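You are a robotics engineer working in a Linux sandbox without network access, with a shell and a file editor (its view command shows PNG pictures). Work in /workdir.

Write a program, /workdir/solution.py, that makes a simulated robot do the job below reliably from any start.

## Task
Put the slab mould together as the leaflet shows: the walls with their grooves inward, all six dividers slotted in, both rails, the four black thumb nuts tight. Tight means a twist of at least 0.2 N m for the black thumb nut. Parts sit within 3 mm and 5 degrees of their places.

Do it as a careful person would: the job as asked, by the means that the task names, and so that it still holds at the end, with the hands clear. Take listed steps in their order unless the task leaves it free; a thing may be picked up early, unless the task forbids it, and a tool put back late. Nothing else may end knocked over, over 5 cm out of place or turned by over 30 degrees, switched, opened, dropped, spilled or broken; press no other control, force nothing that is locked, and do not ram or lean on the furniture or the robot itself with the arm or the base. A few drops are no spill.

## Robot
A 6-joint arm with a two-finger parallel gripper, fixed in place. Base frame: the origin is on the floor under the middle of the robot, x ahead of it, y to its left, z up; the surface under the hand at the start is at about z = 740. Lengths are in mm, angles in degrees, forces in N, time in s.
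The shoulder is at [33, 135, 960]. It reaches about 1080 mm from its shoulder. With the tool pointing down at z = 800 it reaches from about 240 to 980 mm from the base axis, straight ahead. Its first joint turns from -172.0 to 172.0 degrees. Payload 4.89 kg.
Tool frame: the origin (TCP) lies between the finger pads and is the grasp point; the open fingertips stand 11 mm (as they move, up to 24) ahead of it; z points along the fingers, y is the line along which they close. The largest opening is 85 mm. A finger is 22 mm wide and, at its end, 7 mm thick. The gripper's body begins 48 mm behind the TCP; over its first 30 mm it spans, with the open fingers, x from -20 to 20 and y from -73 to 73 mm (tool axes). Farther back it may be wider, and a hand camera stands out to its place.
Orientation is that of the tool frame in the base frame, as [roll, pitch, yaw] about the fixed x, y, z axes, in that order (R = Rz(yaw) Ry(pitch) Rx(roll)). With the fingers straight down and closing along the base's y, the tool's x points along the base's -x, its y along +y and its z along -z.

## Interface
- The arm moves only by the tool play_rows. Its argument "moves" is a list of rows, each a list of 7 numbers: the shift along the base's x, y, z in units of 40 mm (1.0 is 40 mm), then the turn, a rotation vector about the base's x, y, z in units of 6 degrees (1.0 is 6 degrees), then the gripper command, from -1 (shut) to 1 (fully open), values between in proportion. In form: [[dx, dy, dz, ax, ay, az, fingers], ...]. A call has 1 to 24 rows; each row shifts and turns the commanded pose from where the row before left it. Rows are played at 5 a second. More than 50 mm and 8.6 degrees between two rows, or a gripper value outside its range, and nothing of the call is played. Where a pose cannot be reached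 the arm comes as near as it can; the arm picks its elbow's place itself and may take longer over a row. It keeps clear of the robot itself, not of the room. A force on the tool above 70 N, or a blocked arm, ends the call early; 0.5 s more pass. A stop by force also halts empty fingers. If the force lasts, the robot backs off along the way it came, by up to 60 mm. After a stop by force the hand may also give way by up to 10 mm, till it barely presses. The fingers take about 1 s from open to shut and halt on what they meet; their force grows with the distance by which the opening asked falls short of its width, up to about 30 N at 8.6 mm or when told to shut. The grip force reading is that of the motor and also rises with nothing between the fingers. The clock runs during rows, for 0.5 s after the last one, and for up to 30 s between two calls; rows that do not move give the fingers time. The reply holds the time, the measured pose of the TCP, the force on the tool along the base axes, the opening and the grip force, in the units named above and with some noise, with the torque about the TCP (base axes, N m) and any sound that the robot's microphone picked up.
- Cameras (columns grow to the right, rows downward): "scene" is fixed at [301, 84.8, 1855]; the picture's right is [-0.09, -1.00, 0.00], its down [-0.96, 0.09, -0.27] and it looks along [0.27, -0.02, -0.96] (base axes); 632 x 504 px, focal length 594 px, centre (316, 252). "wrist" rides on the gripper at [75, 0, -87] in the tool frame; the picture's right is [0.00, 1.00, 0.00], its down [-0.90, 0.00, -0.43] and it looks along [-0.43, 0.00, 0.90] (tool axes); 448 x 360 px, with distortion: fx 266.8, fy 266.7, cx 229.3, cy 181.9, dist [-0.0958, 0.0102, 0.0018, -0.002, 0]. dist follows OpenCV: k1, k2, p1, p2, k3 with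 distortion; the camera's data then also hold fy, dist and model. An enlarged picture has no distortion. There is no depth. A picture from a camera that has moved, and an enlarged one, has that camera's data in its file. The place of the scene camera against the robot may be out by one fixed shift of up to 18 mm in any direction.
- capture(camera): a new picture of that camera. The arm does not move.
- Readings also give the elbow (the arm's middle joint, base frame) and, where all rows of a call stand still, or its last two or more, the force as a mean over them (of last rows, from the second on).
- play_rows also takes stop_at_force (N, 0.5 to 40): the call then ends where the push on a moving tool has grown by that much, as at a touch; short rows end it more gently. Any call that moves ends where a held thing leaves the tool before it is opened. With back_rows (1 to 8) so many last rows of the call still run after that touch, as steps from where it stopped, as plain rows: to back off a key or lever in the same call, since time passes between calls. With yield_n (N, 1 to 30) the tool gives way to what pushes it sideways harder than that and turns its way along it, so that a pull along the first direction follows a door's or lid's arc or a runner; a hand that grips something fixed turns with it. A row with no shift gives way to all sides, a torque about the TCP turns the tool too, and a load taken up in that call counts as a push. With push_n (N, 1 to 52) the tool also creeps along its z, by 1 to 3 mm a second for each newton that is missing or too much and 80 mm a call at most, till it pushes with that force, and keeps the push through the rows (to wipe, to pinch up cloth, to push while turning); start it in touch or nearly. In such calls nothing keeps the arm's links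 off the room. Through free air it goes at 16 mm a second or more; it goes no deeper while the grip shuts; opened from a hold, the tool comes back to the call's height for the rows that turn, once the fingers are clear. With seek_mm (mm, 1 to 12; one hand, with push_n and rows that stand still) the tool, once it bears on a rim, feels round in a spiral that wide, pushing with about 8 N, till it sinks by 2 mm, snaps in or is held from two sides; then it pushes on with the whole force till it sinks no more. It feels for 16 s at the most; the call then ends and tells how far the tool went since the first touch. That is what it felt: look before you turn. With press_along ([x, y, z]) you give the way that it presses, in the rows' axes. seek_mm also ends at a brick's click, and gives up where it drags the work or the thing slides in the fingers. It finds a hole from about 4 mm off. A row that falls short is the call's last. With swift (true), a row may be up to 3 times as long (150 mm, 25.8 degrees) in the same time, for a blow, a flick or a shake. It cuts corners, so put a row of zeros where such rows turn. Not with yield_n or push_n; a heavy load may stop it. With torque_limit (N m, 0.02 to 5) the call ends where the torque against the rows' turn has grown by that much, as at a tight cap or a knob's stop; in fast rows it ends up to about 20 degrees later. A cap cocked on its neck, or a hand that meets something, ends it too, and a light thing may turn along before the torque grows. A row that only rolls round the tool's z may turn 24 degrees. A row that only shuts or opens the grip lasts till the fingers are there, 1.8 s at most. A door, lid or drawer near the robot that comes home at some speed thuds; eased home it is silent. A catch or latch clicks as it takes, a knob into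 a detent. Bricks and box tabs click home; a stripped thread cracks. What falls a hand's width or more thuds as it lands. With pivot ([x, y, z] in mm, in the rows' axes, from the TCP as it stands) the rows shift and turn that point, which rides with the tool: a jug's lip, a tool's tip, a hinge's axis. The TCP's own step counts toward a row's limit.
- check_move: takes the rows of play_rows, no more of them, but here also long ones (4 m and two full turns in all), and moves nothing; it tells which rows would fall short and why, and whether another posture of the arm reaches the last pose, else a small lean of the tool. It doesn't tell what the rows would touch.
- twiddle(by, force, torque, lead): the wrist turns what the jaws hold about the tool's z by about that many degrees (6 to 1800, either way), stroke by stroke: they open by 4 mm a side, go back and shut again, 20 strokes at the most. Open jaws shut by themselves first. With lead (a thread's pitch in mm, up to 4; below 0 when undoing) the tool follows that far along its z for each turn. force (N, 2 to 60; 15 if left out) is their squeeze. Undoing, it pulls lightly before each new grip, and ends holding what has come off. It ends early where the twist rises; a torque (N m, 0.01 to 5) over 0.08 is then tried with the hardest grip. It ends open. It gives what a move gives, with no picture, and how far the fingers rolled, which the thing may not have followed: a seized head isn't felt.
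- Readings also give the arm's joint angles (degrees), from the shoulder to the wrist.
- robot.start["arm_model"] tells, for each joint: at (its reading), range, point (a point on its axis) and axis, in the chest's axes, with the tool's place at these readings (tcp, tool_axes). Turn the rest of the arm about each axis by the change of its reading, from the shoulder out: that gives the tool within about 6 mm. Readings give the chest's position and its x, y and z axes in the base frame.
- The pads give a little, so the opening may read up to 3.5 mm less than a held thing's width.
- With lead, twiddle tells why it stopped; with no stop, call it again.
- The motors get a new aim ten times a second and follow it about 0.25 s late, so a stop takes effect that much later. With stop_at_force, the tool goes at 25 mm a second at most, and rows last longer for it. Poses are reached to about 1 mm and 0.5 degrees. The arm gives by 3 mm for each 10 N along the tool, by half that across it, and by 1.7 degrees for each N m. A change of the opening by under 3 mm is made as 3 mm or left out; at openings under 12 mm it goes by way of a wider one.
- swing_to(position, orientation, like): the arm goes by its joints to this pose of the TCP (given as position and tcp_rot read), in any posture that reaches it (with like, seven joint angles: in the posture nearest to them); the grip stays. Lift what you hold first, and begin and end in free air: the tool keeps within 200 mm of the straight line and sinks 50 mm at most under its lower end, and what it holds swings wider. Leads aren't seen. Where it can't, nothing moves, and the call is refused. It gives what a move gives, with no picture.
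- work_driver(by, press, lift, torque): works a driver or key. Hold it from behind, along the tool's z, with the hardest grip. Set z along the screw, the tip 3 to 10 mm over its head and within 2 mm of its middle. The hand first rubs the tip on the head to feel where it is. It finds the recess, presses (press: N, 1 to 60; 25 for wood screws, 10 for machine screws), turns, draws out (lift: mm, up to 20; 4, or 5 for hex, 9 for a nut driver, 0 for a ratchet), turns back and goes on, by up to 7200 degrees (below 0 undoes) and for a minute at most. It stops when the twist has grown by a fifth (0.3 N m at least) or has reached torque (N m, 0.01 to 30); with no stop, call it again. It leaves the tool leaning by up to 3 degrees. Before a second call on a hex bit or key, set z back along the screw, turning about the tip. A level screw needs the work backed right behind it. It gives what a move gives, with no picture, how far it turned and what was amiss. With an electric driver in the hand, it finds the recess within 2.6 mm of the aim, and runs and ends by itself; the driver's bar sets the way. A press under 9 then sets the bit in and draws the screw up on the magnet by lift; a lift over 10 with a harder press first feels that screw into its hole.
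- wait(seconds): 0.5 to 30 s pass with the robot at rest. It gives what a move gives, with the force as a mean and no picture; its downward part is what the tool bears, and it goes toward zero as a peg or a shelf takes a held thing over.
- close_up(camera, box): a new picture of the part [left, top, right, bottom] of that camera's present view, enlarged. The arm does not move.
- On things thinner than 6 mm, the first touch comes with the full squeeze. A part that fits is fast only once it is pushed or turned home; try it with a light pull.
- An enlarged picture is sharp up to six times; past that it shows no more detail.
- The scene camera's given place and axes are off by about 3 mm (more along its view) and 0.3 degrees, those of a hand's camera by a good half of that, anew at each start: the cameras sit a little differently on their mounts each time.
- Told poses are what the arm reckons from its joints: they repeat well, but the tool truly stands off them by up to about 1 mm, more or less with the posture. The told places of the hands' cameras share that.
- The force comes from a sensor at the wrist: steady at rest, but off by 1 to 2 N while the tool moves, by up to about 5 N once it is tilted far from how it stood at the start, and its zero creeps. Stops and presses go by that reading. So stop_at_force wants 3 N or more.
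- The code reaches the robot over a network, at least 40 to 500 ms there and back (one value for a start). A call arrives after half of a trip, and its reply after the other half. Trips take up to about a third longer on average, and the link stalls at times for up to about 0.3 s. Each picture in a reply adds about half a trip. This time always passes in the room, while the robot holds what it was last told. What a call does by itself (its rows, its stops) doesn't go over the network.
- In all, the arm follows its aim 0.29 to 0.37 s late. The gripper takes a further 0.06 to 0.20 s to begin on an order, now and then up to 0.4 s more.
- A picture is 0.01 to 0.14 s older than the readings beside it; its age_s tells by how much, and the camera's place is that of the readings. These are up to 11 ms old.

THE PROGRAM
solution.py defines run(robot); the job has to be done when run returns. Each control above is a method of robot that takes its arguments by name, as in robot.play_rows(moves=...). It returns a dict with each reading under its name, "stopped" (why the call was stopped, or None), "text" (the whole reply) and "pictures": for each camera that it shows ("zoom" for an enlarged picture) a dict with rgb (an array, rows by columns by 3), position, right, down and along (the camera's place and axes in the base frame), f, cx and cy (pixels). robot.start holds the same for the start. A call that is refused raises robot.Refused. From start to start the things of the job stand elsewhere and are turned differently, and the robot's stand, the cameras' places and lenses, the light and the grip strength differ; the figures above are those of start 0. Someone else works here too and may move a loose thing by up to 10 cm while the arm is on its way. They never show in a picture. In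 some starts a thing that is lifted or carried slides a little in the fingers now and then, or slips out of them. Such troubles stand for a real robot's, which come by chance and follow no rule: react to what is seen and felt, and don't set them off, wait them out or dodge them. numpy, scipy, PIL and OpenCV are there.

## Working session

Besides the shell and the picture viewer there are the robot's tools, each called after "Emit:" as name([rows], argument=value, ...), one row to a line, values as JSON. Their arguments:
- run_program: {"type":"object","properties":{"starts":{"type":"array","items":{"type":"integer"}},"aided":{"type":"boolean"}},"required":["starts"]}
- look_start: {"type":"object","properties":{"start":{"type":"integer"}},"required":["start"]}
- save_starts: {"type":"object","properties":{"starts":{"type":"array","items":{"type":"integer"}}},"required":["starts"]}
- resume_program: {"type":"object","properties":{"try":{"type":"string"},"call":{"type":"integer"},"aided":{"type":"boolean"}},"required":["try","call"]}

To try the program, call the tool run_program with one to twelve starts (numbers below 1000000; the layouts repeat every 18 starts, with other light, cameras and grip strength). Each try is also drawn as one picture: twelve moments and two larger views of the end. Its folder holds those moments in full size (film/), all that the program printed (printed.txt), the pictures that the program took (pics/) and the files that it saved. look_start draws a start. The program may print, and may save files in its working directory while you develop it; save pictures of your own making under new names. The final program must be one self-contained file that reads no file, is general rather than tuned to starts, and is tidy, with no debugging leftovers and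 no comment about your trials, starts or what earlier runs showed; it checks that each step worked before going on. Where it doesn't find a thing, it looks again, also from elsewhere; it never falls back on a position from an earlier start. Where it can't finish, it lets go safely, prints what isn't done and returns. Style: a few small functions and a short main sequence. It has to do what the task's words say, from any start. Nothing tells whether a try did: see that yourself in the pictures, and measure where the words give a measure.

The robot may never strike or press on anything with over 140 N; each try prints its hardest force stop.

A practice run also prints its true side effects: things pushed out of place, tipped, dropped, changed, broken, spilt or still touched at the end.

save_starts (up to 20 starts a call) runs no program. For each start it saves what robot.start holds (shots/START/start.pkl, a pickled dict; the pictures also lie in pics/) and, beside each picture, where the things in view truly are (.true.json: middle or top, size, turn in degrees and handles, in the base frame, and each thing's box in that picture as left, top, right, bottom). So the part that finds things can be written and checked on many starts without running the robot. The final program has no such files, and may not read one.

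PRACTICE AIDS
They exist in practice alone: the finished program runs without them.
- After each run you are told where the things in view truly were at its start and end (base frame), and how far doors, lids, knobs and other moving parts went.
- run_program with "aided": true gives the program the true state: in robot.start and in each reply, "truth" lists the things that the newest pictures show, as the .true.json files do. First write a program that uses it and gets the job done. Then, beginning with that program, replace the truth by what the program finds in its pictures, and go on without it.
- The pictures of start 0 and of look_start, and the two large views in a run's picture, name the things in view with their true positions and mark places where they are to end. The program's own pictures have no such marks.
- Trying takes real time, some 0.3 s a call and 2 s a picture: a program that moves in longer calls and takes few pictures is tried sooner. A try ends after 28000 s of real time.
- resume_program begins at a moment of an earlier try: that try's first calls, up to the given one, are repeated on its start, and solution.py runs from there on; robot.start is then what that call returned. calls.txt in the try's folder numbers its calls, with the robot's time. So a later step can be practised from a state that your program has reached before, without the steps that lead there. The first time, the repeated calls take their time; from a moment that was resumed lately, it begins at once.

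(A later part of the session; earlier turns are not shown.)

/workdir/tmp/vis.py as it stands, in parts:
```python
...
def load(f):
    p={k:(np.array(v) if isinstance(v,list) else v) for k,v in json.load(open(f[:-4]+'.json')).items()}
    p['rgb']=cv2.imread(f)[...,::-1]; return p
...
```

```bash
cd /workdir && cat src/b_vision.py
```

```text
# ---------------------------------------------------------------- pictures

def tones(rgb):
    """Brightness, warmth and greenness on a log scale, which leaves the last two alone under shade."""
    r, g, b = np.moveaxis(np.log(rgb + 4.0), -1, 0)
    return np.stack([(r + g + b) / 3, r - b, g - (r + b) / 2], -1)


def grey_of(rgb):
    """The tones of the grey bench, which fills most of a wide picture."""
    t = tones(cv2.blur(rgb.astype(np.float32), (5, 5))).reshape(-1, 3)
    t = t[(abs(t[:, 1]) < 0.3) & (abs(t[:, 2]) < 0.08) & (t[:, 0] > 4.1)]
    return np.median(t, 0)


def likeness(shape, t):
    """How much tones (taken against grey) look like that part; only differences of this matter."""
    warm, green, weight = shape.colour
    return weight * t[..., 0] - np.hypot((t[..., 1] - warm) / 0.2, (t[..., 2] - green) / 0.035)


class View:
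    """A picture with its camera; `fix` corrects the told place of that camera."""

    def __init__(self, picture, grey=None, fix=np.eye(4)):
        self.rgb = picture['rgb'].astype(np.float32)
        self.grey = grey_of(self.rgb) if grey is None else grey
        self.told = pose(*picture['position'])
        axes = np.column_stack([picture[k] for k in ('right', 'down', 'along')])
        self.told[:3, :3] = Rotation.from_matrix(axes).as_matrix()
        self.pose = self.told @ fix
        self.f, self.centre = picture['f'], np.array([picture['cx'], picture['cy']]) - 0.5
        self.size = np.array(self.rgb.shape[1::-1])

    def project(self, points):
        p = apply(inv(self.pose), points)
        return p[..., :2] / np.maximum(p[..., 2:], 1.0) * self.f + self.centre

    def inside(self, uv, margin=0.0):
        return ((uv >= margin) & (uv <= self.size - 1 - margin)).all(-1)

    def sample(self, uv, image=None):
        uv = uv.astype(np.float32)
        return cv2.remap(self.rgb if image is None else image, uv[..., 0], uv[..., 1], cv2.INTER_LINEAR,
                         borderMode=cv2.BORDER_REPLICATE)


def reach_of_rays(boxes, T, eye, points, grow=0.0):
    """Where each ray from the eye through a point first meets the boxes: 1 is at the point, inf a miss."""
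    back = inv(T)
    origin = apply(back, eye)
    step = apply(back, points) - origin
    step[abs(step) < 1e-9] = 1e-9
    low = (boxes[:, None, 0] - grow - origin) / step
    high = (boxes[:, None, 1] + grow - origin) / step
    enter, leave = np.minimum(low, high).max(-1), np.maximum(low, high).min(-1)
    return np.where((enter < leave) & (leave > 0), enter, np.inf).min(0)


def outline(shape, eye):
    """Rows of (point, tangent, outward) along the edges of a part that show from the eye, all in its frame."""
    if shape is NUT:
        rim = ring(0, 0, shape.size[0] / 2 + 0.3, 1)
        rim[:, 2] = np.where(((eye - rim[:, :3]) * rim[:, 6:]).sum(1) > 0, -10.3, -0.8)
        return rim
    points, tangents = shape.edges[:, :3], shape.edges[:, 3:6]
    across = unit(np.cross(tangents, points - eye))
    found = [shape.marks] if eye[2] > 0 else []
    for out in (across, -across):
        clear = [np.isinf(reach_of_rays(shape.cores, np.eye(4), eye, points + d * out))
                 for d in (0.05, shape.bevel + 1.0, -0.05)]
        found.append(np.hstack([points + shape.bevel * out, tangents, out])[clear[0] & clear[1] & ~clear[2]])
    return np.vstack(found)


def showing(pieces, T, eye, blockers):
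    """For each (shape, place) of a group at T: the shape and its unhidden outline in the group's frame."""
    for shape, place in pieces:
        rows = outline(shape, apply(inv(T @ place), eye))
        rows = np.hstack([apply(place, rows[:, :3]), rows[:, 3:6] @ place[:3, :3].T, rows[:, 6:] @ place[:3, :3].T])
        others = [(s.boxes, T @ p) for s, p in pieces if p is not place and s is not BASE]
        for boxes, where in list(blockers) + others:
            rows = rows[reach_of_rays(boxes, where, eye, apply(T, rows[:, :3]), 1.0) > 1.0]
        yield shape, rows


def alone(shape):
    return [(shape, np.eye(4))]


class Traces:
    """Colour profiles across the expected outline of a part in one view, and how edge-like each spot is."""

    def __init__(self, shape, rows, T, view, span):
        self.view, self.points, self.slack = view, rows[:, :3], 0.5 * (shape is NUT)
        self.uv = view.project(apply(T, self.points))
        along, out = (view.project(apply(T, self.points + 0.1 * rows[:, k:k + 3])) - self.uv for k in (3, 6))
        along = unit(along)
        self.normal = unit(out - along * (out * along).sum(1, keepdims=True))
        self.mm = apply(inv(view.pose) @ T, self.points)[:, 2] / view.f
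        self.half = int(np.clip(span / np.median(self.mm), 3, 200)) + 6
        grid = self.uv[:, None] + np.arange(-self.half, self.half + 1)[:, None] * self.normal[:, None]
        self.rgb = np.mean([view.sample(grid + k * along[:, None]) for k in (-2, -1, 0, 1, 2)], 0)
        like = likeness(shape, tones(self.rgb) - view.grey).astype(np.float32)
        step = cv2.filter2D(like, -1, np.float32([[1, 2, 1, 0, -1, -2, -1]]) / 4, borderType=cv2.BORDER_REPLICATE)
        self.step = np.maximum(step, 0) * view.inside(grid, 2)

    def offsets(self, T):
        """How far (px) the outline would lie outward of the traces' middles with the part at T."""
        return ((self.view.project(apply(T, self.points)) - self.uv) * self.normal).sum(1)

    def slopes(self, T):
        return (np.stack([self.offsets(T @ nudge) for nudge in NUDGES], 1) - self.offsets(T)[:, None]) / 0.05

    def pick(self, T, span):
        """The best edge within span (mm) of the outline at T: its offset (px) and its weight."""
        k, rows = np.arange(2 * self.half + 1), np.arange(len(self.uv))[:, None]
        away = (k - self.half - self.offsets(T)[:, None]) / np.maximum(span / self.mm, 1.5)[:, None]
        peaks = self.step >= cv2.dilate(self.step, np.ones((1, 3)))
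        merit = np.minimum(self.step, 2.0) * peaks * np.exp(-0.5 * away ** 2) * (abs(away) < 2)
        best = 5 + merit[:, 5:-5].argmax(1)[:, None]
        near = self.rgb[rows, best + np.arange(-4, 5)]
        contrast = unit(near[:, 1:3].mean(1) - near[:, -3:-1].mean(1))
        fall = np.maximum(-np.diff((near * contrast[:, None]).sum(-1)), 0) * [0.3, 0.8, 1, 1, 1, 1, 0.8, 0.3]
        fine = (fall ** 2 * np.arange(-3.5, 4)).sum(1) / ((fall ** 2).sum(1) + 1e-6)
        strength = self.step[rows, best][:, 0] * (merit[rows, best][:, 0] > 0)
        return best[:, 0] - self.half + fine, np.clip((strength - 0.25) / 0.5, 0, 1)


NUDGES = [twist(0.05 * d) for d in np.eye(6)]


def traces_of(pieces, T, views, blockers, span):
    """The views are all taken from one place."""
    traces = []
    for shape, rows in showing(pieces, T, views[0].pose[:3, 3], blockers) if views else ():
        for view in views:
            seen = rows[view.inside(view.project(apply(T, rows[:, :3])), 4)]
            if len(seen):
                traces.append(Traces(shape, seen, T, view, span))
    return traces


def search(pieces, T, views, blockers, ranges):
    """The pose near T, within ranges (three of its six freedoms), whose outline lies best on edges."""
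    ranges = np.array(ranges, float)
    lever = np.radians(ranges[3:].max()) * pieces[0][0].size[0] / 2
    traces = traces_of(pieces, T, views, blockers, ranges[:3].max() + lever)
    steps = np.array(list(itertools.product(*[np.linspace(-r, r, 15) if r else [0.0] for r in ranges])))
    score = -0.01 * norm(steps / np.maximum(ranges, 1e-9), axis=1) * (1 + sum(len(t.points) for t in traces))
    for t in traces:
        blur = max(0.7, ranges[:3].max() / 14 / np.median(t.mm))
        wide = cv2.dilate(np.minimum(t.step, 1.5), np.ones((1, 2 * int(blur) + 1)))
        wide = cv2.GaussianBlur(wide, (2 * int(2 * blur) + 1, 1), blur)
        at = np.clip(np.rint(steps @ t.slopes(T).T).astype(int) + t.half, 0, 2 * t.half)
        score = score + wide[np.arange(len(wide)), at].sum(1)
    return T @ twist(steps[score.argmax()])


def fit(pieces, T, views, blockers, sigma, prior=None):
    """Settles T on the edges, held to the prior by sigma. Gives the pose and the share of edge found."""
    prior, sigma, share = T if prior is None else prior, np.array(sigma, float), 0.0
    for spans in ((1.5, 1.0, 0.6), (0.5, 0.35, 0.25)):
        traces = traces_of(pieces, T, views, blockers, 2 * spans[0])
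        for span in spans if traces else ():
            H = np.diag(1 / sigma ** 2)
            g = -H @ untwist(inv(prior) @ T)
            hits = []
            for t in traces:
                at, weight = t.pick(T, span + t.slack)
                miss, J = at - t.offsets(T), t.slopes(T)
                scale = np.maximum((span + 2 * t.slack) / t.mm, 0.6)
                w = weight / (1 + (miss / scale) ** 2) ** 2 / np.maximum(0.25 / t.mm, 1.0) ** 2
                H, g = H + J.T @ (J * w[:, None]), g + J.T @ (w * miss)
                hits.append((weight > 0.3) & (abs(miss) < np.maximum((0.4 + t.slack) / t.mm, 1.0)))
            T, share = T @ twist(np.linalg.solve(H, g)), np.concatenate(hits).mean()
    return T, share


def find(pieces, T, views, blockers, reach, sigma):
    """Finds a group that lies level within reach (mm) of T. Gives its pose and the share of edge found."""
    turn = 0.0 if pieces[0][0] is NUT else 50.0 / pieces[0][0].size[0]
    for r in (reach, reach / 4) if reach > 4 else (reach,):
        T = search(pieces, T, views, blockers, (r, r, 0, 0, 0, r * turn * 2))
    return fit(pieces, T, views, blockers, sigma)
```

```bash
cd /workdir && cat src/c_arm.py src/e_plan.py
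```

```text
# ---------------------------------------------------------------- arm and hand camera

def downward(x, y, z, yaw):
    """The tool pointing down, with its x (the camera's side) toward yaw."""
    return pose(x, y, z, yaw, 0, 180)


def raised(T, dz):
    return pose(z=dz) @ T


def tip_of(opening):
    """How far the fingertips stand ahead of the TCP."""
    return 24.3 - 57.0 * (1 - np.sqrt(1 - ((opening / 2 - 5) / 57.0) ** 2))


def hand_boxes(opening):
    """The fingers and the hand's body as boxes in the tool's frame; the last one is the camera."""
    y, z = opening / 2, tip_of(opening)
    finger = np.array([[(-11, y, z - 15), (11, y + 8, z)], [(-12, y, z - 40), (12, y + 14, z - 15)],
                       [(-20, y - 2, z - 52), (20, y + 30, z - 34)], [(-20, y - 2, -80), (20, 73, z - 48)]])
    body = [[(-20, -40, -80), (20, 40, -48)], [(-68, -45, -160), (45, 45, -68)], [(45, -18, -125), (98, 18, -66)]]
    return np.vstack([finger, np.sort(finger * [1, -1, 1], axis=1), body])


class Arm:
    def __init__(self, robot):
        self.robot, self.opening, self.bias = robot, 85.0, np.zeros(3)
        self.read(robot.start)
        self.lens = robot.start['pictures']['wrist']
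        view = View(self.lens)
        self.grey, self.mount, self.fix = view.grey, inv(self.pose) @ view.told, np.eye(4)
        self.foot = np.add(robot.start['arm_model']['point'][0], robot.start['chest position'])

    def read(self, reply):
        self.state, self.pose = reply, pose(*(reply['position'] + self.bias), *reply['tcp_rot'][::-1])
        return not reply['stopped']

    def joints(self, T):
        """For the tool at T: the first and last joint's angle, the wrist's middle and the forearm's end."""
        wrist = apply(T, (0, 0, -242))
        x, y = (wrist - self.foot)[:2]
        first = np.arctan2(y, x) - np.arcsin(min(134.0 / np.hypot(x, y), 1.0))
        side = np.array([-np.sin(first), np.cos(first), 0.0])
        out = unit(np.cross(T[:3, 2], side))
        last = np.arctan2(out @ T[:3, 1], -out @ T[:3, 0])
        return np.degrees(first), np.degrees(last), wrist, wrist - 100 * out - 134 * side

    def reaches(self, T):
        _, last, _, forearm = self.joints(T)
        return abs(last) < 168 and 130 < norm(forearm - self.foot) < 809

    def row(self, start, end):
        turn = Rotation.from_matrix(end[:3, :3] @ start[:3, :3].T).as_rotvec(degrees=True)
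        return np.r_[(end[:3, 3] - start[:3, 3]) / 40, turn / 6, self.opening / 42.5 - 1]

    def rows(self, poses, step=35.0, turn=8.0):
        rows = []
        for start, end in zip([self.pose] + poses, poses):
            whole = self.row(start, end)
            n = int(np.ceil(max(norm(whole[:3]) * 40 / step, norm(whole[3:6]) * 6 / turn, 0.5)))
            rows += [np.r_[whole[:6] / n, whole[6]].tolist()] * n
        return rows

    def still(self, count):
        return [self.row(np.eye(4), np.eye(4)).tolist()] * count

    def play(self, rows, **options):
        """Plays the rows; says whether all of them ran."""
        return all(self.read(self.robot.play_rows(moves=rows[k:k + 24], **options)) for k in range(0, len(rows), 24))

    def move(self, *poses, step=35.0, rest=2, **options):
        return self.play(self.rows(list(poses), step) + self.still(rest), **options)

    def between(self, start, end):
        """Poses from start to end that turn the hand the way round that its last joint allows."""
        spins = [first + 180 - last for first, last, *_ in map(self.joints, (start, end))]
        tilts = [untwist(T @ inv(downward(0, 0, 0, spin)))[3:] for T, spin in zip((start, end), spins)]
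        count, poses = int(abs(spins[1] - spins[0]) // 45) + 1, []
        for k in np.arange(1, count + 1) / count:
            place, tilt, spin = (a + k * (b - a) for a, b in ((start[:3, 3], end[:3, 3]), tilts, spins))
            poses.append(twist(np.r_[place, tilt]) @ downward(0, 0, 0, spin))
        return poses

    def settle(self, goal):
        """Comes to the goal finely. Tiny steps aren't followed, so an axis that is off swings out and back."""
        for k in range(9):
            self.picture([200, 160, 250, 200])
            miss = self.row(self.pose, goal)[:6]
            off = abs(miss * [40, 40, 40, 6, 6, 6]) > (0.24, 0.24, 0.8, 0.2, 0.2, 0.08)
            if not off.any() or k == 8:
                return miss * [40, 40, 40, 6, 6, 6], k
            swing, fingers = off * [0.07, 0.07, 0.07, 0.2, 0.2, 0.25], self.still(1)[0][6]
            out = swing + off * miss * (0.6 if k else 1.0)
            self.play([[*out, fingers], *self.still(1), [*-swing, fingers], *self.still(2)])

    def agree(self, pairs):
        """Makes readings and pictures tell the same tool pose, from pairs (pose read, camera's told pose)."""
        A = np.vstack([np.hstack([T[:3, :3], np.eye(3)[:, :2]]) for T, _ in pairs])
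        v = np.linalg.lstsq(A, np.concatenate([(told - T)[:3, 3] for T, told in pairs]), rcond=None)[0]
        self.mount[:3, :3] = Rotation.from_matrix([(inv(T) @ told)[:3, :3] for T, told in pairs]).mean().as_matrix()
        self.mount[:3, 3], self.bias = v[:3], self.bias + [*v[3:], 0]

    def grip(self, opening):
        self.opening = opening
        self.play(self.still(6))
        return self.state['grip_width']

    @property
    def camera(self):
        return self.pose @ self.mount @ self.fix

    def pixels(self, points):
        """Where points lie in the hand camera's own, distorted picture."""
        p = apply(inv(self.camera), points)
        xy = np.clip(p[:, :2] / np.maximum(p[:, 2:], 1.0), -1.5, 1.5)
        k1, k2 = self.lens.get('dist', (0, 0))[:2]
        r = (xy ** 2).sum(1, keepdims=True)
        return xy * (1 + k1 * r + k2 * r * r) * self.lens['f'] + [self.lens['cx'], self.lens['cy']]

    def picture(self, box=None):
        box = [0, 0, *self.lens['rgb'].shape[1::-1]] if box is None else [int(v) for v in box]
        view = View(self.robot.close_up(camera='wrist', box=box)['pictures']['zoom'], self.grey, self.fix)
        self.pose = view.told @ inv(self.mount)
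        return view

    def look(self, pieces, T, blockers, zoom=2.5, margin=12):
        """Enlarged pictures that between them cover what shows of a group of parts at T."""
        points = np.vstack([rows[:, :3] for _, rows in showing(pieces, T, self.camera[:3, 3], blockers)])
        size = np.array(self.lens['rgb'].shape[1::-1])
        uv, tile, views = self.pixels(apply(T, points)), size / zoom, []
        uv = uv[((uv > 2) & (uv < size - 2)).all(1)]
        if not len(uv):
            return views
        low, high = np.maximum(uv.min(0) - margin, 0), np.minimum(uv.max(0) + margin, size)
        counts = np.ceil((high - low) / tile).astype(int)
        for cell in itertools.product(*map(range, counts)):
            middle = low + (np.array(cell) + 0.5) * (high - low) / counts
            corner = np.clip(middle - tile / 2, 0, size - tile)
            if (abs(uv - middle) < (high - low) / counts / 2).all(1).sum() >= 8:
                views.append(self.picture(np.r_[corner, corner + tile]))
        return views

    def fingers(self):
        return [(hand_boxes(self.state['grip_width'])[:-2], self.pose)]


# ---------------------------------------------------------------- grips and room for the hand

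CARRY = 892.0  # height of the TCP on its way: what it holds then clears the studs


def grid_over(box, step):
    axes = [np.linspace(a, b, int((b - a) / step) + 2) for a, b in zip(*box)]
    return np.array(list(itertools.product(*axes)))


def hand_points(opening):
    return np.vstack([grid_over(box, 4 if box[1, 2] > 0 else 12) for box in hand_boxes(opening)])


def clearance(points, obstacles):
    """The least distance from the points to any of the obstacles, which are (boxes, pose)."""
    least = np.inf
    for boxes, T in obstacles:
        p = apply(inv(T), points)
        least = min(least, norm(np.maximum(np.maximum(boxes[:, None, 0] - p, p - boxes[:, None, 1]), 0), axis=-1).min())
    return least


def opening_for(shape):
    return shape.size[1] + 16.0


def grip_pose(shape, side, along, pitch, roll):
    """The tool's pose in the frame of a part that it grips."""
    deep = shape.hold[1] - 11 * abs(np.sin(np.radians(pitch))) - shape.size[1] / 2 * abs(np.sin(np.radians(roll)))
    return pose(yaw=side) @ pose(along, 0, -deep / 2, 0, pitch, roll) @ downward(0, 0, tip_of(shape.size[1]) - deep / 2, 0)


def grips_of(shape):
    """Every way to grip a part, as (cost, side, along, pitch, roll), the handiest first."""
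    best = shape.hold[0]
    if shape is NUT:
        ways = itertools.product(range(0, 360, 15), [0], [0], range(-24, 25, 4))
    elif shape in WALLS:
        alongs = best + np.arange(-100, 101, 20)
        ways = itertools.product((0, 180), alongs[abs(alongs) < 0.3 * shape.size[0]], range(-36, 37, 6), range(-12, 13, 4))
    else:
        ways = itertools.product((0, 180), {best, 0, -best}, range(-24, 25, 4), (-3, 0, 3))
    return sorted((abs(along - best) / 15 + abs(pitch) / 5 + abs(roll) / 3, side, along, pitch, roll)
                  for side, along, pitch, roll in ways)


def ways_round(shape, seat):
    """The poses in which a part is right in that seat."""
    turns = [0] if shape in WALLS else range(0, 360, 30 if shape is NUT else 180)
    return [seat @ pose(yaw=turn) for turn in turns]


def seat_between(seat, mates):
    """The seat, moved into line with the nearest cut of each of two parts that are in place."""
    ends = []
    for shape, place in mates:
        y = shape.size[1] / 2 - shape.deep if shape.deep else 0
        cuts = apply(inv(seat) @ place, [(x, y, 0) for x, _ in shape.cuts])
        ends.append(cuts[abs(cuts[:, 1]).argmin(), :2])
    if len(ends) < 2:
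        return seat
    a, b = sorted(ends, key=lambda end: end[0])
    return seat @ pose(*(a + b) / 2, 0, np.degrees(np.arctan2(*(b - a)[::-1])))
```

```bash
cd /workdir && cat src/f_job.py
```

```text
# ---------------------------------------------------------------- the job

class Trouble(Exception):
    """A step went wrong in a way that calls for another look."""


class Job:
    def __init__(self, robot):
        self.robot, self.arm = robot, Arm(robot)
        self.base, self.boards, self.loose, self.placed = None, [], [], []

    # ---- getting about

    def obstacles(self):
        return ([(BASE_BOXES, self.base)] + [(BOARD_BOXES, T) for T in self.boards] +
                [(shape.boxes, self.base @ place) for shape, place in self.placed] +
                [(shape.boxes, T) for shape, T in self.loose])

    def lane(self, T):
        """T, drawn forward until a long part can be turned there without meeting a leaflet."""
        for board in self.boards[:1]:
            short = max(0.0, 135.0 + apply(inv(board), T[:3, 3])[1])
            T = pose(*(-short * board[:3, 1])) @ T
        return T

    def travel(self, goal):
        arm = self.arm
        up = raised(arm.pose, max(0.0, CARRY - arm.pose[2, 3]))
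        start, end = self.lane(up), self.lane(goal)
        if not arm.move(up, start, *arm.between(start, end), goal, rest=3):
            raise Trouble('the arm was stopped on its way: %s' % arm.state['stopped'])

    def above(self, T):
        return raised(T, max(CARRY - T[2, 3], 0.0))

    def facing_robot(self, T):
        x, y = (self.arm.foot - T[:3, 3])[:2]
        return np.degrees(np.arctan2(y, x))

    # ---- seeing

    def calibrate(self):
        """Finds how the hand camera truly sits, from views of the base that have to agree."""
        arm, corners, shots, pairs = self.arm, grid_over(BASE.boxes[0], 999)[1::2], [], []
        for turn, aside in ((-130, 0), (-70, -60), (0, 60), (0, -60), (70, 60), (130, 0)):
            yaw = self.facing_robot(self.base) + turn
            self.travel(downward(*self.base[:2, 3], 985, yaw) @ pose(65, aside))
            read = arm.pose
            views = arm.look(alone(BASE), self.base, arm.fingers(), margin=20)
            pairs.append((read, views[0].told))
            T, share = find(alone(BASE), self.base, views, arm.fingers(), 14.0, (9, 9, 9, 1, 1, 3))
            if share > 0.6:
                self.base = level(T, FLOOR)
                shots.append((views[0].told, apply(inv(views[0].pose) @ T, corners)))

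        def misses(v):
            rows = [v[:6] / [3, 3, 3, 0.3, 0.3, 0.3] * 0.1, v[8:9] * 10]
            for told, seen in shots:
                p = apply(inv(told @ twist(v[:6])) @ self.base @ twist(v[6:]), corners)
                rows.append(((p[:, :2] / p[:, 2:] - seen[:, :2] / seen[:, 2:]) * seen[:, 2:]).ravel())
            return np.concatenate(rows)

        if len(shots) < 4:
            raise Trouble('the base does not show well')
        v = least_squares(misses, np.zeros(12), loss='soft_l1', f_scale=0.3).x
        print('fix', v.round(2), 'rms', np.sqrt(np.mean(misses(v) ** 2)).round(3), len(shots))
        arm.fix, self.base = twist(v[:6]), self.base @ twist(v[6:])
        self.plane = self.base
        arm.agree(pairs)
        print('mount', arm.mount[:3, 3], arm.bias)

    def sight_mould(self, blockers, kinds=(), everything=False):
        """Finds the base from where the hand stands, by its own edges and those of the given kinds of parts."""
        pieces = alone(BASE) + [part for part in self.placed if part[0] in kinds]
        views = self.arm.look(alone(BASE) + self.placed if everything else pieces, self.base, blockers)
        blockers = blockers + [(s.boxes, self.base @ place) for s, place in self.placed if s not in kinds]
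        T = self.plane @ level(inv(self.plane) @ self.base, 0)
        T, share = find(pieces, T, views, blockers, 4.0, (2, 2, 0.3 if everything else 0.04, 0.01, 0.01, 1))
        print('  mould', untwist(inv(self.base) @ T).round(2), round(share, 2), len(views))
        if share < 0.55:
            raise Trouble('the mould is not where it was')
        self.base = T
        return views

    def sight_held(self, shape, grip):
        """Finds how the part sits in the fingers: its pose in the tool's frame."""
        arm, blockers = self.arm, self.arm.fingers()
        if abs(arm.state['grip_width'] + 1.0 - shape.size[1]) > 3.0:
            raise Trouble('the %s is not in the fingers' % shape.name)
        views = arm.look(alone(shape), arm.pose @ grip, blockers, margin=25)
        was, swing = arm.pose @ grip, 0.01 if shape is NUT else 1.0
        firm, share = fit(alone(shape), was, views, blockers, (1, 0.3, 0.02, 0.02, 0.01, 0.3 * swing))
        T = was @ pose(z=-5)
        for r in (10.0, 3.0):
            T = search(alone(shape), T, views, blockers, (r, 0, r, 0, 0 if shape is NUT else r, 0))
        T, better = fit(alone(shape), T, views, blockers, (3, 0.3, 3, 0.02, 3 * swing, 0.3 * swing))
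        slid = abs(untwist(inv(was) @ T))
        print('  held', untwist(inv(was) @ firm).round(2), round(share, 2), untwist(inv(was) @ T).round(2), round(better, 2), arm.state['grip_width'], arm.state['clock'])
        if max(share, better) < 0.5:
            raise Trouble('the %s does not show in the fingers' % shape.name)
        return inv(arm.pose) @ (T if max(slid[0], slid[2], slid[4] * 1.5) > 2 and better > share - 0.02 else firm)

    def inspect(self):
        """Measures where each part sits on the base."""
        arm = self.arm
        yaw = min((yaw_of(self.base) + k for k in (-90, 90)), key=lambda a: abs(wrap(a - self.facing_robot(self.base))))
        self.travel(downward(*self.base[:2, 3], 995, yaw) @ pose(25))
        views = self.sight_mould(arm.fingers(), everything=True)
        for k, (shape, place) in enumerate(self.placed):
            blockers = arm.fingers() + [(s.boxes, self.base @ p) for s, p in self.placed if p is not place]
            T, share = find(alone(shape), self.base @ place, views, blockers, 1.5, (0.5, 0.5, 0.02, 0.02, 0.01, 0.3))
            self.placed[k] = shape, inv(self.base) @ T
            if k >= len(self.placed) - 1 or len(self.placed) > 11:
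                print('  seen', shape.name, self.placed[k][1][:3, 3].round(2), yaw_of(self.placed[k][1]).round(2), round(share, 2))

    # ---- taking and fitting

    def choose_grip(self, shape, T, seats):
        """The handiest grip that has room. Gives the tool's pose, the part's pose in it, and whether it can be seated."""
        arm, points, obstacles = self.arm, hand_points(opening_for(shape)), self.obstacles()
        goals = [way for seat in seats for way in ways_round(shape, self.base @ seat)]
        best = np.inf, None
        for cost, side, along, pitch, roll in grips_of(shape):
            if cost >= best[0]:
                break
            tool, grip = T @ grip_pose(shape, side, along, pitch, roll), inv(grip_pose(shape, side, along, pitch, 0))
            if arm.reaches(tool) and arm.reaches(self.above(tool)):
                room = clearance(apply(tool, points), obstacles)
                handy = any(arm.reaches(goal @ inv(grip)) for goal in goals) and (
                    shape not in WALLS or (abs(pitch) <= 12 and abs(along - shape.hold[0]) <= 20))
                cost += 5 * (not handy) + max(0, 6 - room) + abs(arm.joints(tool)[1]) / 1000
                if room > 1.5 and cost < best[0]:
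                    best = cost, (tool, grip, handy)
                    note = side, along, pitch, roll, round(room, 1), handy
        if best[1] is None:
            raise Trouble('there is no way to grip the %s' % shape.name)
        print('  grip', note)
        return best[1]

    def pick(self, index, seats):
        """Lifts a loose part. Gives its pose in the tool's frame, and whether it can be seated like that."""
        arm, (shape, T) = self.arm, self.loose[index]
        arm.opening = opening_for(shape)
        tool = self.choose_grip(shape, T, seats)[0]
        self.travel(self.above(tool))
        views = arm.look(alone(shape), T, arm.fingers(), margin=20)
        found, share = find(alone(shape), T, views, arm.fingers(), 8.0, (5, 5, 0.4, 0.1, 0.1, 0.01 if shape is NUT else 3))
        print('  loose', untwist(inv(T) @ found).round(2), round(share, 2), len(views))
        if share < 0.6:
            raise Trouble('the %s is not where it was' % shape.name)
        tool = found @ inv(T) @ tool
        self.loose[index] = shape, found
        tool, grip, handy = self.choose_grip(shape, found, seats)
        if norm(untwist(inv(arm.pose) @ self.above(tool))[3:]) > 15:
            self.travel(self.above(tool))
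        arm.move(self.above(tool), raised(tool, shape.hold[1] + 12))
        if not arm.move(tool, step=4.0, stop_at_force=5):
            raise Trouble('the fingers met something')
        arm.picture([200, 160, 250, 200])
        off = untwist(inv(tool @ grip) @ arm.pose @ grip)
        grip = grip @ inv(twist(off * [1, 0, 1, 0, 1, 0]))
        print('  closed', arm.grip(0.0), arm.state['force'], arm.state['grasp_force'], off.round(2))
        del self.loose[index]
        arm.move(raised(tool, 30), step=10.0, rest=0)
        return grip, handy

    def release(self, shape):
        arm = self.arm
        arm.grip(opening_for(shape) - 4)
        arm.move(raised(arm.pose, shape.hold[1] + 8), step=12.0, rest=0)

    def set_aside(self, shape, grip):
        """Stands a wall in the middle of the base, to be gripped anew."""
        arm = self.arm
        spots = [self.base @ pose(0, 0, shape.size[2], turn) for turn in (0, 180)]
        spot = min(spots, key=lambda T: abs(arm.joints(T @ inv(grip))[1]))
        self.travel(self.above(spot @ inv(grip)))
        grip = self.sight_held(shape, grip)
        arm.move(raised(spot @ inv(grip), 15))
        arm.move(raised(spot @ inv(grip), -1), step=2.0, stop_at_force=4)
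        self.loose.append((shape, level(arm.pose @ grip, spot[2, 3])))
        self.release(shape)

    def aim(self, shape, grip, seat, slide):
        """Holds the part just over its seat. Gives the tool's pose for the seated part."""
        arm = self.arm
        tool = self.base @ seat @ inv(grip)
        inward = -unit(self.base[:3, :2] @ seat[:2, 3])
        self.travel(self.above(pose(*(35 * inward - 30 * tool[:3, 0])) @ tool))
        grip = self.sight_held(shape, grip)
        arm.move(self.above(pose(*(25 * inward + 25 * tool[:3, 0])) @ tool), rest=3)
        self.sight_mould(arm.fingers() + [(shape.boxes, arm.pose @ grip)], WALLS + (LONG_DIVIDER, RAIL))
        tool = self.base @ seat @ inv(grip)
        arm.move(raised(tool, max(slide + 8, arm.pose[2, 3] - tool[2, 3])), rest=0)
        arm.move(raised(tool, slide + 4), step=5.0, stop_at_force=5)
        print('  settle', *[np.round(v, 2) for v in arm.settle(raised(tool, slide + 4))])
        self.sight_held(shape, grip)
        return tool, grip

    def lower(self, tool):
        """Slides the held part down until the tool is at that pose; says whether it got there."""
        arm = self.arm
        left = arm.pose[2, 3] - tool[2, 3]
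        for way, step in ((10.0, 1.0), (left - 9.0, 3.0)):
            ok = arm.move(raised(arm.pose, -way), step=step, rest=0, stop_at_force=6)
            print('  lower', ok, untwist(arm.pose @ inv(tool))[3:].round(2), (arm.pose - tool)[:3, 3].round(2), arm.state['force'], arm.state['torque'])
            if not ok:
                break
        return arm.pose[2, 3] - tool[2, 3] < 0.5 * left

    def screw(self, tool):
        arm = self.arm
        arm.move(raised(arm.pose, -15), step=1.0, rest=0, stop_at_force=4)
        print('  touch', untwist(inv(tool) @ arm.pose).round(2), arm.state['text'])
        for _ in range(8):
            arm.read(self.robot.twiddle(by=1800, lead=1.0, torque=0.3))
            print('  twiddle', untwist(inv(tool) @ arm.pose).round(2), arm.state['text'])
            if arm.state['stopped']:
                break
        return True

    def fit_part(self, shape, seats, mate, slide):
        """Takes the nearest part of that kind and puts it into one of the seats; gives that seat's number."""
        arm = self.arm
        for _ in range(3):
            index = min((k for k, part in enumerate(self.loose) if part[0] is shape),
                        key=lambda k: norm((self.loose[k][1] - self.base)[:2, 3]))
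            grip, handy = self.pick(index, seats[:1])
            if handy:
                break
            self.set_aside(shape, grip)
        seat = seat_between(seats[0], [part for part in self.placed if part[0] is mate])
        seat = min(ways_round(shape, seat), key=lambda way: abs(arm.joints(self.base @ way @ inv(grip))[1]))
        for _ in range(3):
            tool, grip = self.aim(shape, grip, seat, slide)
            if self.screw(tool) if shape is NUT else self.lower(tool):
                break
        else:
            raise Trouble('the %s does not go in' % shape.name)
        self.placed.append((shape, seat))
        self.release(shape)
        self.inspect()


def run(robot):
    job = Job(robot)
    job.survey()
    job.calibrate()
    for shape, seats, mate, slide in STEPS:
        for k in range(len(seats)):
            print(shape.name, k, job.arm.state['clock'])
            job.fit_part(shape, seats[k:], mate, slide)
```

```bash
cd /workdir && cat tmp/vis.py tmp/lst.py tmp/mm.py; cat src/dbg_truth.py src/dbg_log.py src/dbg_draw.py; python3 tmp/lst.py | head -150
```

```text
import numpy as np, cv2, json, pickle
def load(f):
    p={k:(np.array(v) if isinstance(v,list) else v) for k,v in json.load(open(f[:-4]+'.json')).items()}
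    p['rgb']=cv2.imread(f)[...,::-1]; return p
def proj(p,X):
    d=X-p['position']; z=d@p['along']; x=d@p['right']/z; y=d@p['down']/z
    if 'dist' in p:
        k1,k2,p1,p2,k3=p['dist']; r=x*x+y*y; g=1+k1*r+k2*r*r+k3*r**3
        x,y=x*g+2*p1*x*y+p2*(r+2*x*x), y*g+p1*(r+2*y*y)+2*p2*x*y
    return np.stack([x*p['f']+p['cx'],y*p.get('fy',p['f'])+p['cy']],-1)
def ortho(p,c,yaw,z,w,h,s,grid=10):
    u=np.array([np.cos(np.radians(yaw)),np.sin(np.radians(yaw)),0]); v=np.array([-u[1],u[0],0])
    a,b=np.meshgrid((np.arange(int(w*s))-w*s/2)/s,-(np.arange(int(h*s))-h*s/2)/s)
    X=np.array([c[0],c[1],z])+a[...,None]*u+b[...,None]*v
    uv=proj(p,X).astype(np.float32)
    o=cv2.remap(np.ascontiguousarray(p['rgb'][...,::-1]),uv[...,0],uv[...,1],cv2.INTER_CUBIC)
    if grid:
        for g in np.arange(-(w//2//grid)*grid,w/2,grid):
            x=int(round(g*s+w*s/2)); cv2.line(o,(x,0),(x,8),(0,255,255),1); cv2.putText(o,'%g'%g,(x+1,18),0,0.35,(0,255,255),1)
        for g in np.arange(-(h//2//grid)*grid,h/2,grid):
            y=int(round(-g*s+h*s/2)); cv2.line(o,(0,y),(8,y),(0,255,255),1); cv2.putText(o,'%g'%g,(10,y+3),0,0.35,(0,255,255),1)
    return o
def ray(p,uv):
    d=p['along']+p['right']*(uv[0]-p['cx'])/p['f']+p['down']*(uv[1]-p['cy'])/p['f']; return d/np.linalg.norm(d)
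def tri(obs):
    A=np.zeros((3,3));b=np.zeros(3)
    for p,uv in obs:
        d=ray(p,uv);M=np.eye(3)-np.outer(d,d);A+=M;b+=M@p['position']
    return np.linalg.solve(A,b)
def onz(p,uv,z):
    d=ray(p,uv); return p['position']+d*(z-p['position'][2])/d[2]
import json
for s in range(18):
    T={}
    for c in ('scene','wrist'):
        for t in json.load(open(f'shots/{s}/pics/000_{c}.true.json'))['things']:
            T[(t['name'],tuple(t['centre']))]=t
    by={}
    for (n,c),t in T.items(): by.setdefault(n,[]).append(t)
    print(s,' | '.join(n[:9]+':'+' '.join('(%d,%d,%d)'%(t['centre'][0],t['centre'][1],t['yaw']) for t in v) for n,v in sorted(by.items())))
    if s==0: print({n:v[0]['size'] for n,v in by.items()})
    else:
        for n,v in by.items():
            for t in v:
                if n in S and (t['size']!=S[n] or t['foot_top_z']!=Z[n]): print('   diff',n,t['size'],t['foot_top_z'])
    if s==0: S={n:v[0]['size'] for n,v in by.items()}; Z={n:v[0]['foot_top_z'] for n,v in by.items()}
import sys,cv2,numpy as np,glob,os
# usage: mm.py out cols scale files...
out,cols,sc=sys.argv[1],int(sys.argv[2]),float(sys.argv[3])
ims=[]
for f in sys.argv[4:]:
    i=cv2.imread(f); i=cv2.resize(i,None,fx=sc,fy=sc,interpolation=cv2.INTER_CUBIC if sc>=1 else cv2.INTER_AREA)
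    cv2.putText(i,os.path.basename(f)[:-4],(3,14),0,0.5,(0,255,255),1); ims.append(i)
H=max(i.shape[0] for i in ims);W=max(i.shape[1] for i in ims)
rows=(len(ims)+cols-1)//cols
o=np.zeros((rows*H,cols*W,3),np.uint8)
for k,i in enumerate(ims): o[k//cols*H:k//cols*H+i.shape[0],k%cols*W:k%cols*W+i.shape[1]]=i
cv2.imwrite(out,o)


NAMES={'long wall':LONG_WALL,'end wall':END_WALL,'long divider':LONG_DIVIDER,'cross divider':CROSS_DIVIDER,'clamp rail':RAIL,'black thumb nut':NUT}
def truth_survey(self):
    arm=self.arm
    arm.move(raised(arm.pose,1080-arm.pose[2,3]))
    arm.move(*arm.between(arm.pose,downward(130,-450,1080,110)))
    r=self.robot.capture(camera='scene')
    for t in r['truth']:
        c=t['centre']
        if t['name']=='slab mould base': self.base=pose(c[0],c[1],FLOOR,t['yaw'])
        elif t['name'] in NAMES: sh=NAMES[t['name']]; self.loose.append((sh,pose(c[0],c[1],sh.rest,t['yaw']+180)))
    self.boards=[pose(758,-218,740,-92.7)]
Job.survey=truth_survey
_ts=truth_survey
def ts2(self):
    _ts(self)
    if sum(s is NUT for s,_ in self.loose)<4: self.loose.append((NUT,pose(701,41,NUT.rest)))
Job.survey=ts2


import os,time
np.set_printoptions(suppress=True,linewidth=200)
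_fit=fit; _n=[0]
def fit(pieces,T,views,blockers,sigma,prior=None):
    T2,share=_fit(pieces,T,views,blockers,sigma,prior)
    if views and (SAVE_ALL or share<0.75):
        _n[0]+=1
        cv2.imwrite('fit%03d_%s_%02d.jpg'%(_n[0],pieces[-1][0].name.replace(' ','')+str(len(pieces)),int(share*99)),montage([overlay(pieces,T2,v,blockers) for v in views],3))
    return T2,share
SAVE_ALL=True


def overlay(pieces,T,view,blockers=(),sc=1,span=0.4):
    im=cv2.resize(np.clip(view.rgb,0,255).astype(np.uint8)[...,::-1],None,fx=sc,fy=sc,interpolation=cv2.INTER_CUBIC)
    for t in traces_of(pieces,T,[view],blockers,1.0):
        at,w=t.pick(T,span)
        for uv,a,ww,mm in zip(t.uv,at,w,t.mm):
            ok=ww>0.3 and abs(a)<max(0.4/mm,1)
            p=(uv+0.5)*sc-0.5
            cv2.circle(im,(int(p[0]*16),int(p[1]*16)),12,(0,200,0) if ok else (0,0,255),-1,cv2.LINE_AA,4)
    return im
def montage(ims,cols):
    H=max(i.shape[0] for i in ims);W=max(i.shape[1] for i in ims)
    o=np.zeros(((len(ims)+cols-1)//cols*H,cols*W,3),np.uint8)
    for k,i in enumerate(ims): o[k//cols*H:k//cols*H+i.shape[0],k%cols*W:k%cols*W+i.shape[1]]=i
    return o
0 black thu:(849,459,-30) (813,533,155) (845,287,120) | clamp rai:(711,315,-75) (763,329,-75) | cross div:(482,-264,-103) (515,-271,-103) (548,-279,-103) (581,-286,-103) | end wall:(741,-273,-69) (910,-232,-50) | long divi:(614,-294,-103) (648,-301,-103) | long wall:(472,322,-90) (587,364,83) | slab moul:(625,45,91)
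{'slab mould base': [290.0, 230.0, 88.0], 'long wall': [264.0, 24.0, 45.0], 'end wall': [166.0, 16.0, 45.0], 'long divider': [224.0, 4.0, 44.0], 'clamp rail': [212.0, 20.0, 9.0], 'cross divider': [156.0, 4.0, 44.0], 'black thumb nut': [26.0, 26.0, 16.0]}
1 black thu:(774,492,95) (830,270,-161) (783,55,-3) | clamp rai:(681,280,-78) (734,291,-78) | cross div:(519,-322,-89) (553,-321,-89) (587,-321,-89) (621,-321,-89) | end wall:(772,-288,-81) (878,-322,-80) | long divi:(655,-320,-89) (689,-320,-89) | long wall:(411,308,62) (569,300,91) | slab moul:(602,-30,-87)
2 black thu:(944,39,35) (652,-130,99) (752,-309,-80) | clamp rai:(668,73,-78) (721,85,-78) | cross div:(571,-588,-97) (605,-591,-97) (638,-595,-97) (672,-599,-97) | end wall:(834,-536,53) (679,-387,-25) | long divi:(706,-603,-97) (740,-607,-97) | long wall:(537,133,85) (601,96,89) | slab moul:(439,-231,-98)
3 black thu:(876,-271,-180) (810,-233,-137) (954,-229,88) | clamp rai:(933,-83,-138) (969,-123,-138) | cross div:(296,-440,-134) (320,-463,-134) (345,-487,-134) (369,-510,-134) | end wall:(668,-431,-144) (606,-757,114) | long divi:(394,-534,-134) (418,-557,-134) | long wall:(702,-23,-170) (882,-40,44) | slab moul:(480,-217,144)
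4 black thu:(732,139,-111) (820,63,-93) (608,1,-11) | clamp rai:(587,142,-94) (641,138,-94) | cross div:(525,-526,-91) (559,-526,-91) (593,-527,-91) (627,-527,-91) | end wall:(435,-542,-122) (851,-522,138) | long divi:(661,-527,-91) (695,-528,-91) | long wall:(345,-136,62) (391,137,170) | slab moul:(578,-226,-92)
5 black thu:(752,373,-121) (835,131,-172) (505,21,146) | clamp rai:(683,141,-85) (737,146,-85) | cross div:(518,-425,-105) (550,-433,-105) (583,-442,-105) (616,-451,-105) | end wall:(769,-421,-92) (892,-501,-14) | long divi:(649,-460,-105) (682,-469,-105) | long wall:(403,28,-109) (606,171,89) | slab moul:(649,-155,-174)
6 black thu:(850,200,1) (678,305,95) (753,289,130) | clamp rai:(652,134,-72) (704,150,-72) | cross div:(477,-428,-100) (511,-434,-100) (544,-440,-100) (578,-446,-100) | end wall:(709,-439,-88) (878,-484,153) | long divi:(611,-452,-100) (644,-458,-100) | long wall:(316,45,-116) (550,184,81) | slab moul:(606,-152,93)
7 black thu:(813,-128,178) (888,-20,11) (885,-219,-140) | clamp rai:(751,143,-75) (803,157,-75) | cross div:(521,-511,-63) (551,-495,-63) (581,-480,-63) (611,-464,-63) | end wall:(803,-496,-59) (813,-249,-108) | long divi:(642,-449,-63) (672,-433,-63) | long wall:(639,129,-81) (448,99,88) | slab moul:(561,-196,3)
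8 black thu:(692,426,-128) (871,209,171) (758,169,-71) | clamp rai:(645,121,-89) (699,122,-89) | cross div:(504,-432,-94) (538,-434,-94) (572,-436,-94) (605,-438,-94) | end wall:(342,-476,136) (882,-374,-3) | long divi:(639,-441,-94) (673,-443,-94) | long wall:(356,265,142) (507,111,94) | slab moul:(418,-188,-6)
9 black thu:(863,287,-70) (627,400,-51) (790,204,153) | clamp rai:(620,166,-90) (674,166,-90) | cross div:(399,-361,-108) (431,-371,-108) (464,-382,-108) (496,-393,-108) | end wall:(674,-416,-104) (830,-409,-163) | long divi:(528,-404,-108) (560,-415,-108) | long wall:(355,279,-127) (530,225,103) | slab moul:(537,-104,-91)
10 black thu:(631,407,114) (833,261,-78) (648,463,-95) | clamp rai:(627,267,-96) (680,262,-96) | cross div:(401,-353,-96) (435,-356,-96) (468,-360,-96) (502,-363,-96) | end wall:(704,-342,-71) (861,-341,-159) | long divi:(536,-367,-96) (570,-370,-96) | long wall:(549,307,-95) (379,107,89) | slab moul:(620,-68,-81)
11 black thu:(808,575,69) (680,319,70) (618,312,-9) | clamp rai:(648,475,-78) (701,486,-78) | cross div:(491,-148,-85) (525,-145,-85) (559,-141,-85) (593,-138,-85) | end wall:(790,-137,-92) (936,-144,-25) | long divi:(627,-135,-85) (660,-132,-85) | long wall:(416,471,-39) (577,501,90) | slab moul:(619,144,-179)
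12 black thu:(724,85,26) (793,424,72) (673,411,-6) | clamp rai:(716,250,-90) (770,250,-90) | cross div:(522,-389,-73) (555,-380,-73) (587,-370,-73) (620,-360,-73) | end wall:(772,-374,-70) (886,-382,71) | long divi:(652,-350,-73) (685,-340,-73) | long wall:(470,286,-107) (600,213,-86) | slab moul:(620,-82,-6)
13 black thu:(754,158,34) (836,207,-36) (869,271,-135) | clamp rai:(667,322,-97) (720,315,-97) | cross div:(518,-306,-101) (552,-313,-101) (585,-319,-101) (618,-326,-101) | end wall:(754,-258,-78) (872,-351,-44) | long divi:(652,-333,-101) (685,-339,-101) | long wall:(496,290,-72) (586,347,91) | slab moul:(590,-15,-173)
14 black thu:(772,-79,121) (789,49,-94) (552,6,-5) | clamp rai:(636,105,-83) (690,112,-83) | cross div:(529,-556,-57) (557,-537,-57) (585,-518,-57) (614,-499,-57) | end wall:(775,-213,95) (857,-490,25) | long divi:(642,-481,-57) (670,-462,-57) | long wall:(405,119,130) (557,183,92) | slab moul:(597,-175,-88)
15 black thu:(964,133,-163) (854,65,173) (910,51,-141) | clamp rai:(717,117,-89) (771,118,-89) | cross div:(472,-516,-102) (505,-524,-102) (538,-531,-102) (571,-538,-102) | end wall:(818,-431,94) (754,-144,-63) | long divi:(605,-545,-102) (638,-552,-102) | long wall:(520,100,123) (658,115,88) | slab moul:(514,-182,-179)
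16 black thu:(610,186,-94) (754,-87,129) (823,-146,2) | clamp rai:(701,69,-91) (755,69,-91) | cross div:(598,-549,-91) (632,-550,-91) (666,-550,-91) (700,-551,-91) | end wall:(831,-487,86) (892,-552,-90) | long divi:(734,-551,-91) (768,-552,-91) | long wall:(512,-34,-172) (964,125,95) | slab moul:(616,-276,-166)
17 black thu:(764,-117,163) (797,-75,0) (669,-123,-38) | clamp rai:(842,-170,-136) (879,-209,-136) | cross div:(277,-498,-139) (300,-524,-139) (322,-549,-139) (344,-575,-139) | end wall:(455,-661,-136) (505,-723,-126) | long divi:(366,-601,-139) (389,-627,-139) | long wall:(519,-171,56) (1070,-255,128) | slab moul:(600,-397,-147)
```

View /workdir/start0/pics/000_scene.png

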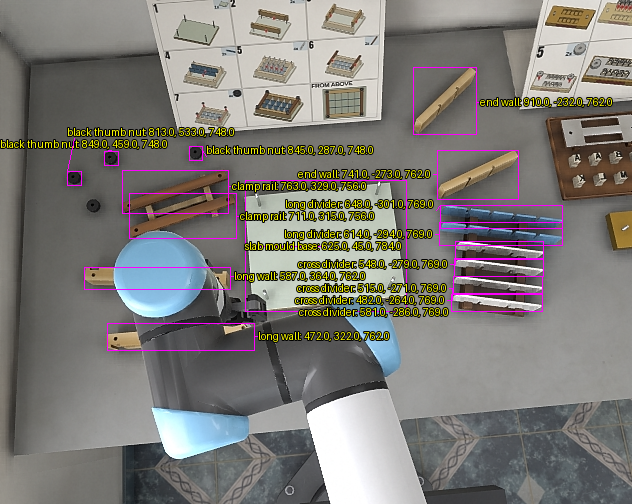

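```bash
cd /workdir && ls runs/008_start35 runs/008_start35/pics; python3 -c "
import pickle,numpy as np,cv2
ims=[]
for s in (35,29,16,3):
    L=pickle.load(open(f'runs/008_start{s}/log.pkl','rb'))
    print(type(L),len(L), [type(x) for x in L][:3] if isinstance(L,list) else L.keys())
"; python3 tmp/mm.py tmp/m.png 2 1.0 runs/008_start35/pics/*scene.png runs/008_start16/pics/*scene.png; ls runs/008_start35/pics/*scene.png
```

```text
runs/008_start35:
calls.txt
film
film.png
log.pkl
pics
printed.txt
solution.py

runs/008_start35/pics:
000_scene.json
000_scene.png
000_wrist.json
000_wrist.png
005_scene.json
005_scene.png
008_zoom.json
008_zoom.png
012_zoom.json
012_zoom.png
016_zoom.json
016_zoom.png
020_zoom.json
020_zoom.png
023_zoom.json
023_zoom.png
027_zoom.json
027_zoom.png
031_zoom.json
031_zoom.png
<class 'list'> 8 [<class 'dict'>, <class 'dict'>, <class 'dict'>]
<class 'list'> 8 [<class 'dict'>, <class 'dict'>, <class 'dict'>]
<class 'list'> 8 [<class 'dict'>, <class 'dict'>, <class 'dict'>]
<class 'list'> 8 [<class 'dict'>, <class 'dict'>, <class 'dict'>]
runs/008_start35/pics/000_scene.png
runs/008_start35/pics/005_scene.png
```

```bash
cd /workdir && python3 tmp/mm.py tmp/m.png 2 1.0 runs/008_start{35,29,16,3}/pics/005_scene.png; python3 tmp/mm.py tmp/m2.png 3 0.8 runs/008_start35/pics/*zoom.png; cat runs/008_start35/pics/008_zoom.json; python3 -c "
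import pickle
L=pickle.load(open('runs/008_start35/log.pkl','rb'))
print([list(x.keys()) for x in L][:2]); print(L[0]['truth'][0])
"; cat shots/0/pics/000_scene.true.json | head -c 1200
```

```text
{"position": [675.3, -384.6, 1186.8], "right": [0.1534, -0.9882, -0.0012], "down": [-0.8913, -0.1389, 0.4316], "along": [-0.4267, -0.0652, -0.9021], "f": 233.0, "cx": 227.9, "cy": 182.7, "age_s": 0.051}[['stopped', 'text', 'taken', 'truth', 'pictures', 'at', 'rot'], ['stopped', 'text', '0.87 times; it has an f, cx and cy of its own', 'truth', 'pictures', 'at', 'rot']]
{'name': 'slab mould base', 'centre': [600.0, -397.0, 784.0], 'size': [290.0, 230.0, 88.0], 'yaw': -147.0, 'tilt': 0, 'foot_top_z': [740.0, 828.0]}
{"time_s": 0.0, "things": [{"name": "slab mould base", "centre": [625.0, 45.0, 784.0], "size": [290.0, 230.0, 88.0], "yaw": 91.0, "tilt": 0, "foot_top_z": [740.0, 828.0], "box": [245, 180, 406, 311]}, {"name": "long wall", "centre": [472.0, 322.0, 762.0], "size": [264.0, 24.0, 45.0], "yaw": -90.0, "tilt": 0, "foot_top_z": [740.0, 785.0], "box": [107, 323, 254, 350]}, {"name": "end wall", "centre": [741.0, -273.0, 762.0], "size": [166.0, 16.0, 45.0], "yaw": -69.0, "tilt": 0, "foot_top_z": [740.0, 785.0], "box": [437, 150, 518, 199]}, {"name": "long divider", "centre": [614.0, -294.0, 769.0], "size": [224.0, 4.0, 44.0], "yaw": -103.0, "tilt": 0, "foot_top_z": [747.0, 791.0], "box": [439, 222, 562, 245]}, {"name": "clamp rail", "centre": [711.0, 315.0, 756.0], "size": [212.0, 20.0, 9.0], "yaw": -75.0, "tilt": 0, "foot_top_z": [752.0, 761.0], "box": [129, 193, 236, 238]}, {"name": "long wall", "centre": [587.0, 364.0, 762.0], "size": [264.0, 24.0, 45.0], "yaw": 83.0, "tilt": 0, "foot_top_z": [740.0, 785.0], "box": [84, 267, 230, 289]}, {"name": "end wall", "centre": [910.0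, -232.0, 762.0], "size": [166.0, 16.0, 45.0], "yaw": -50.0, "tilt": 0, "foot_top_z": [740.0, 785.0], "box": [413, 
```

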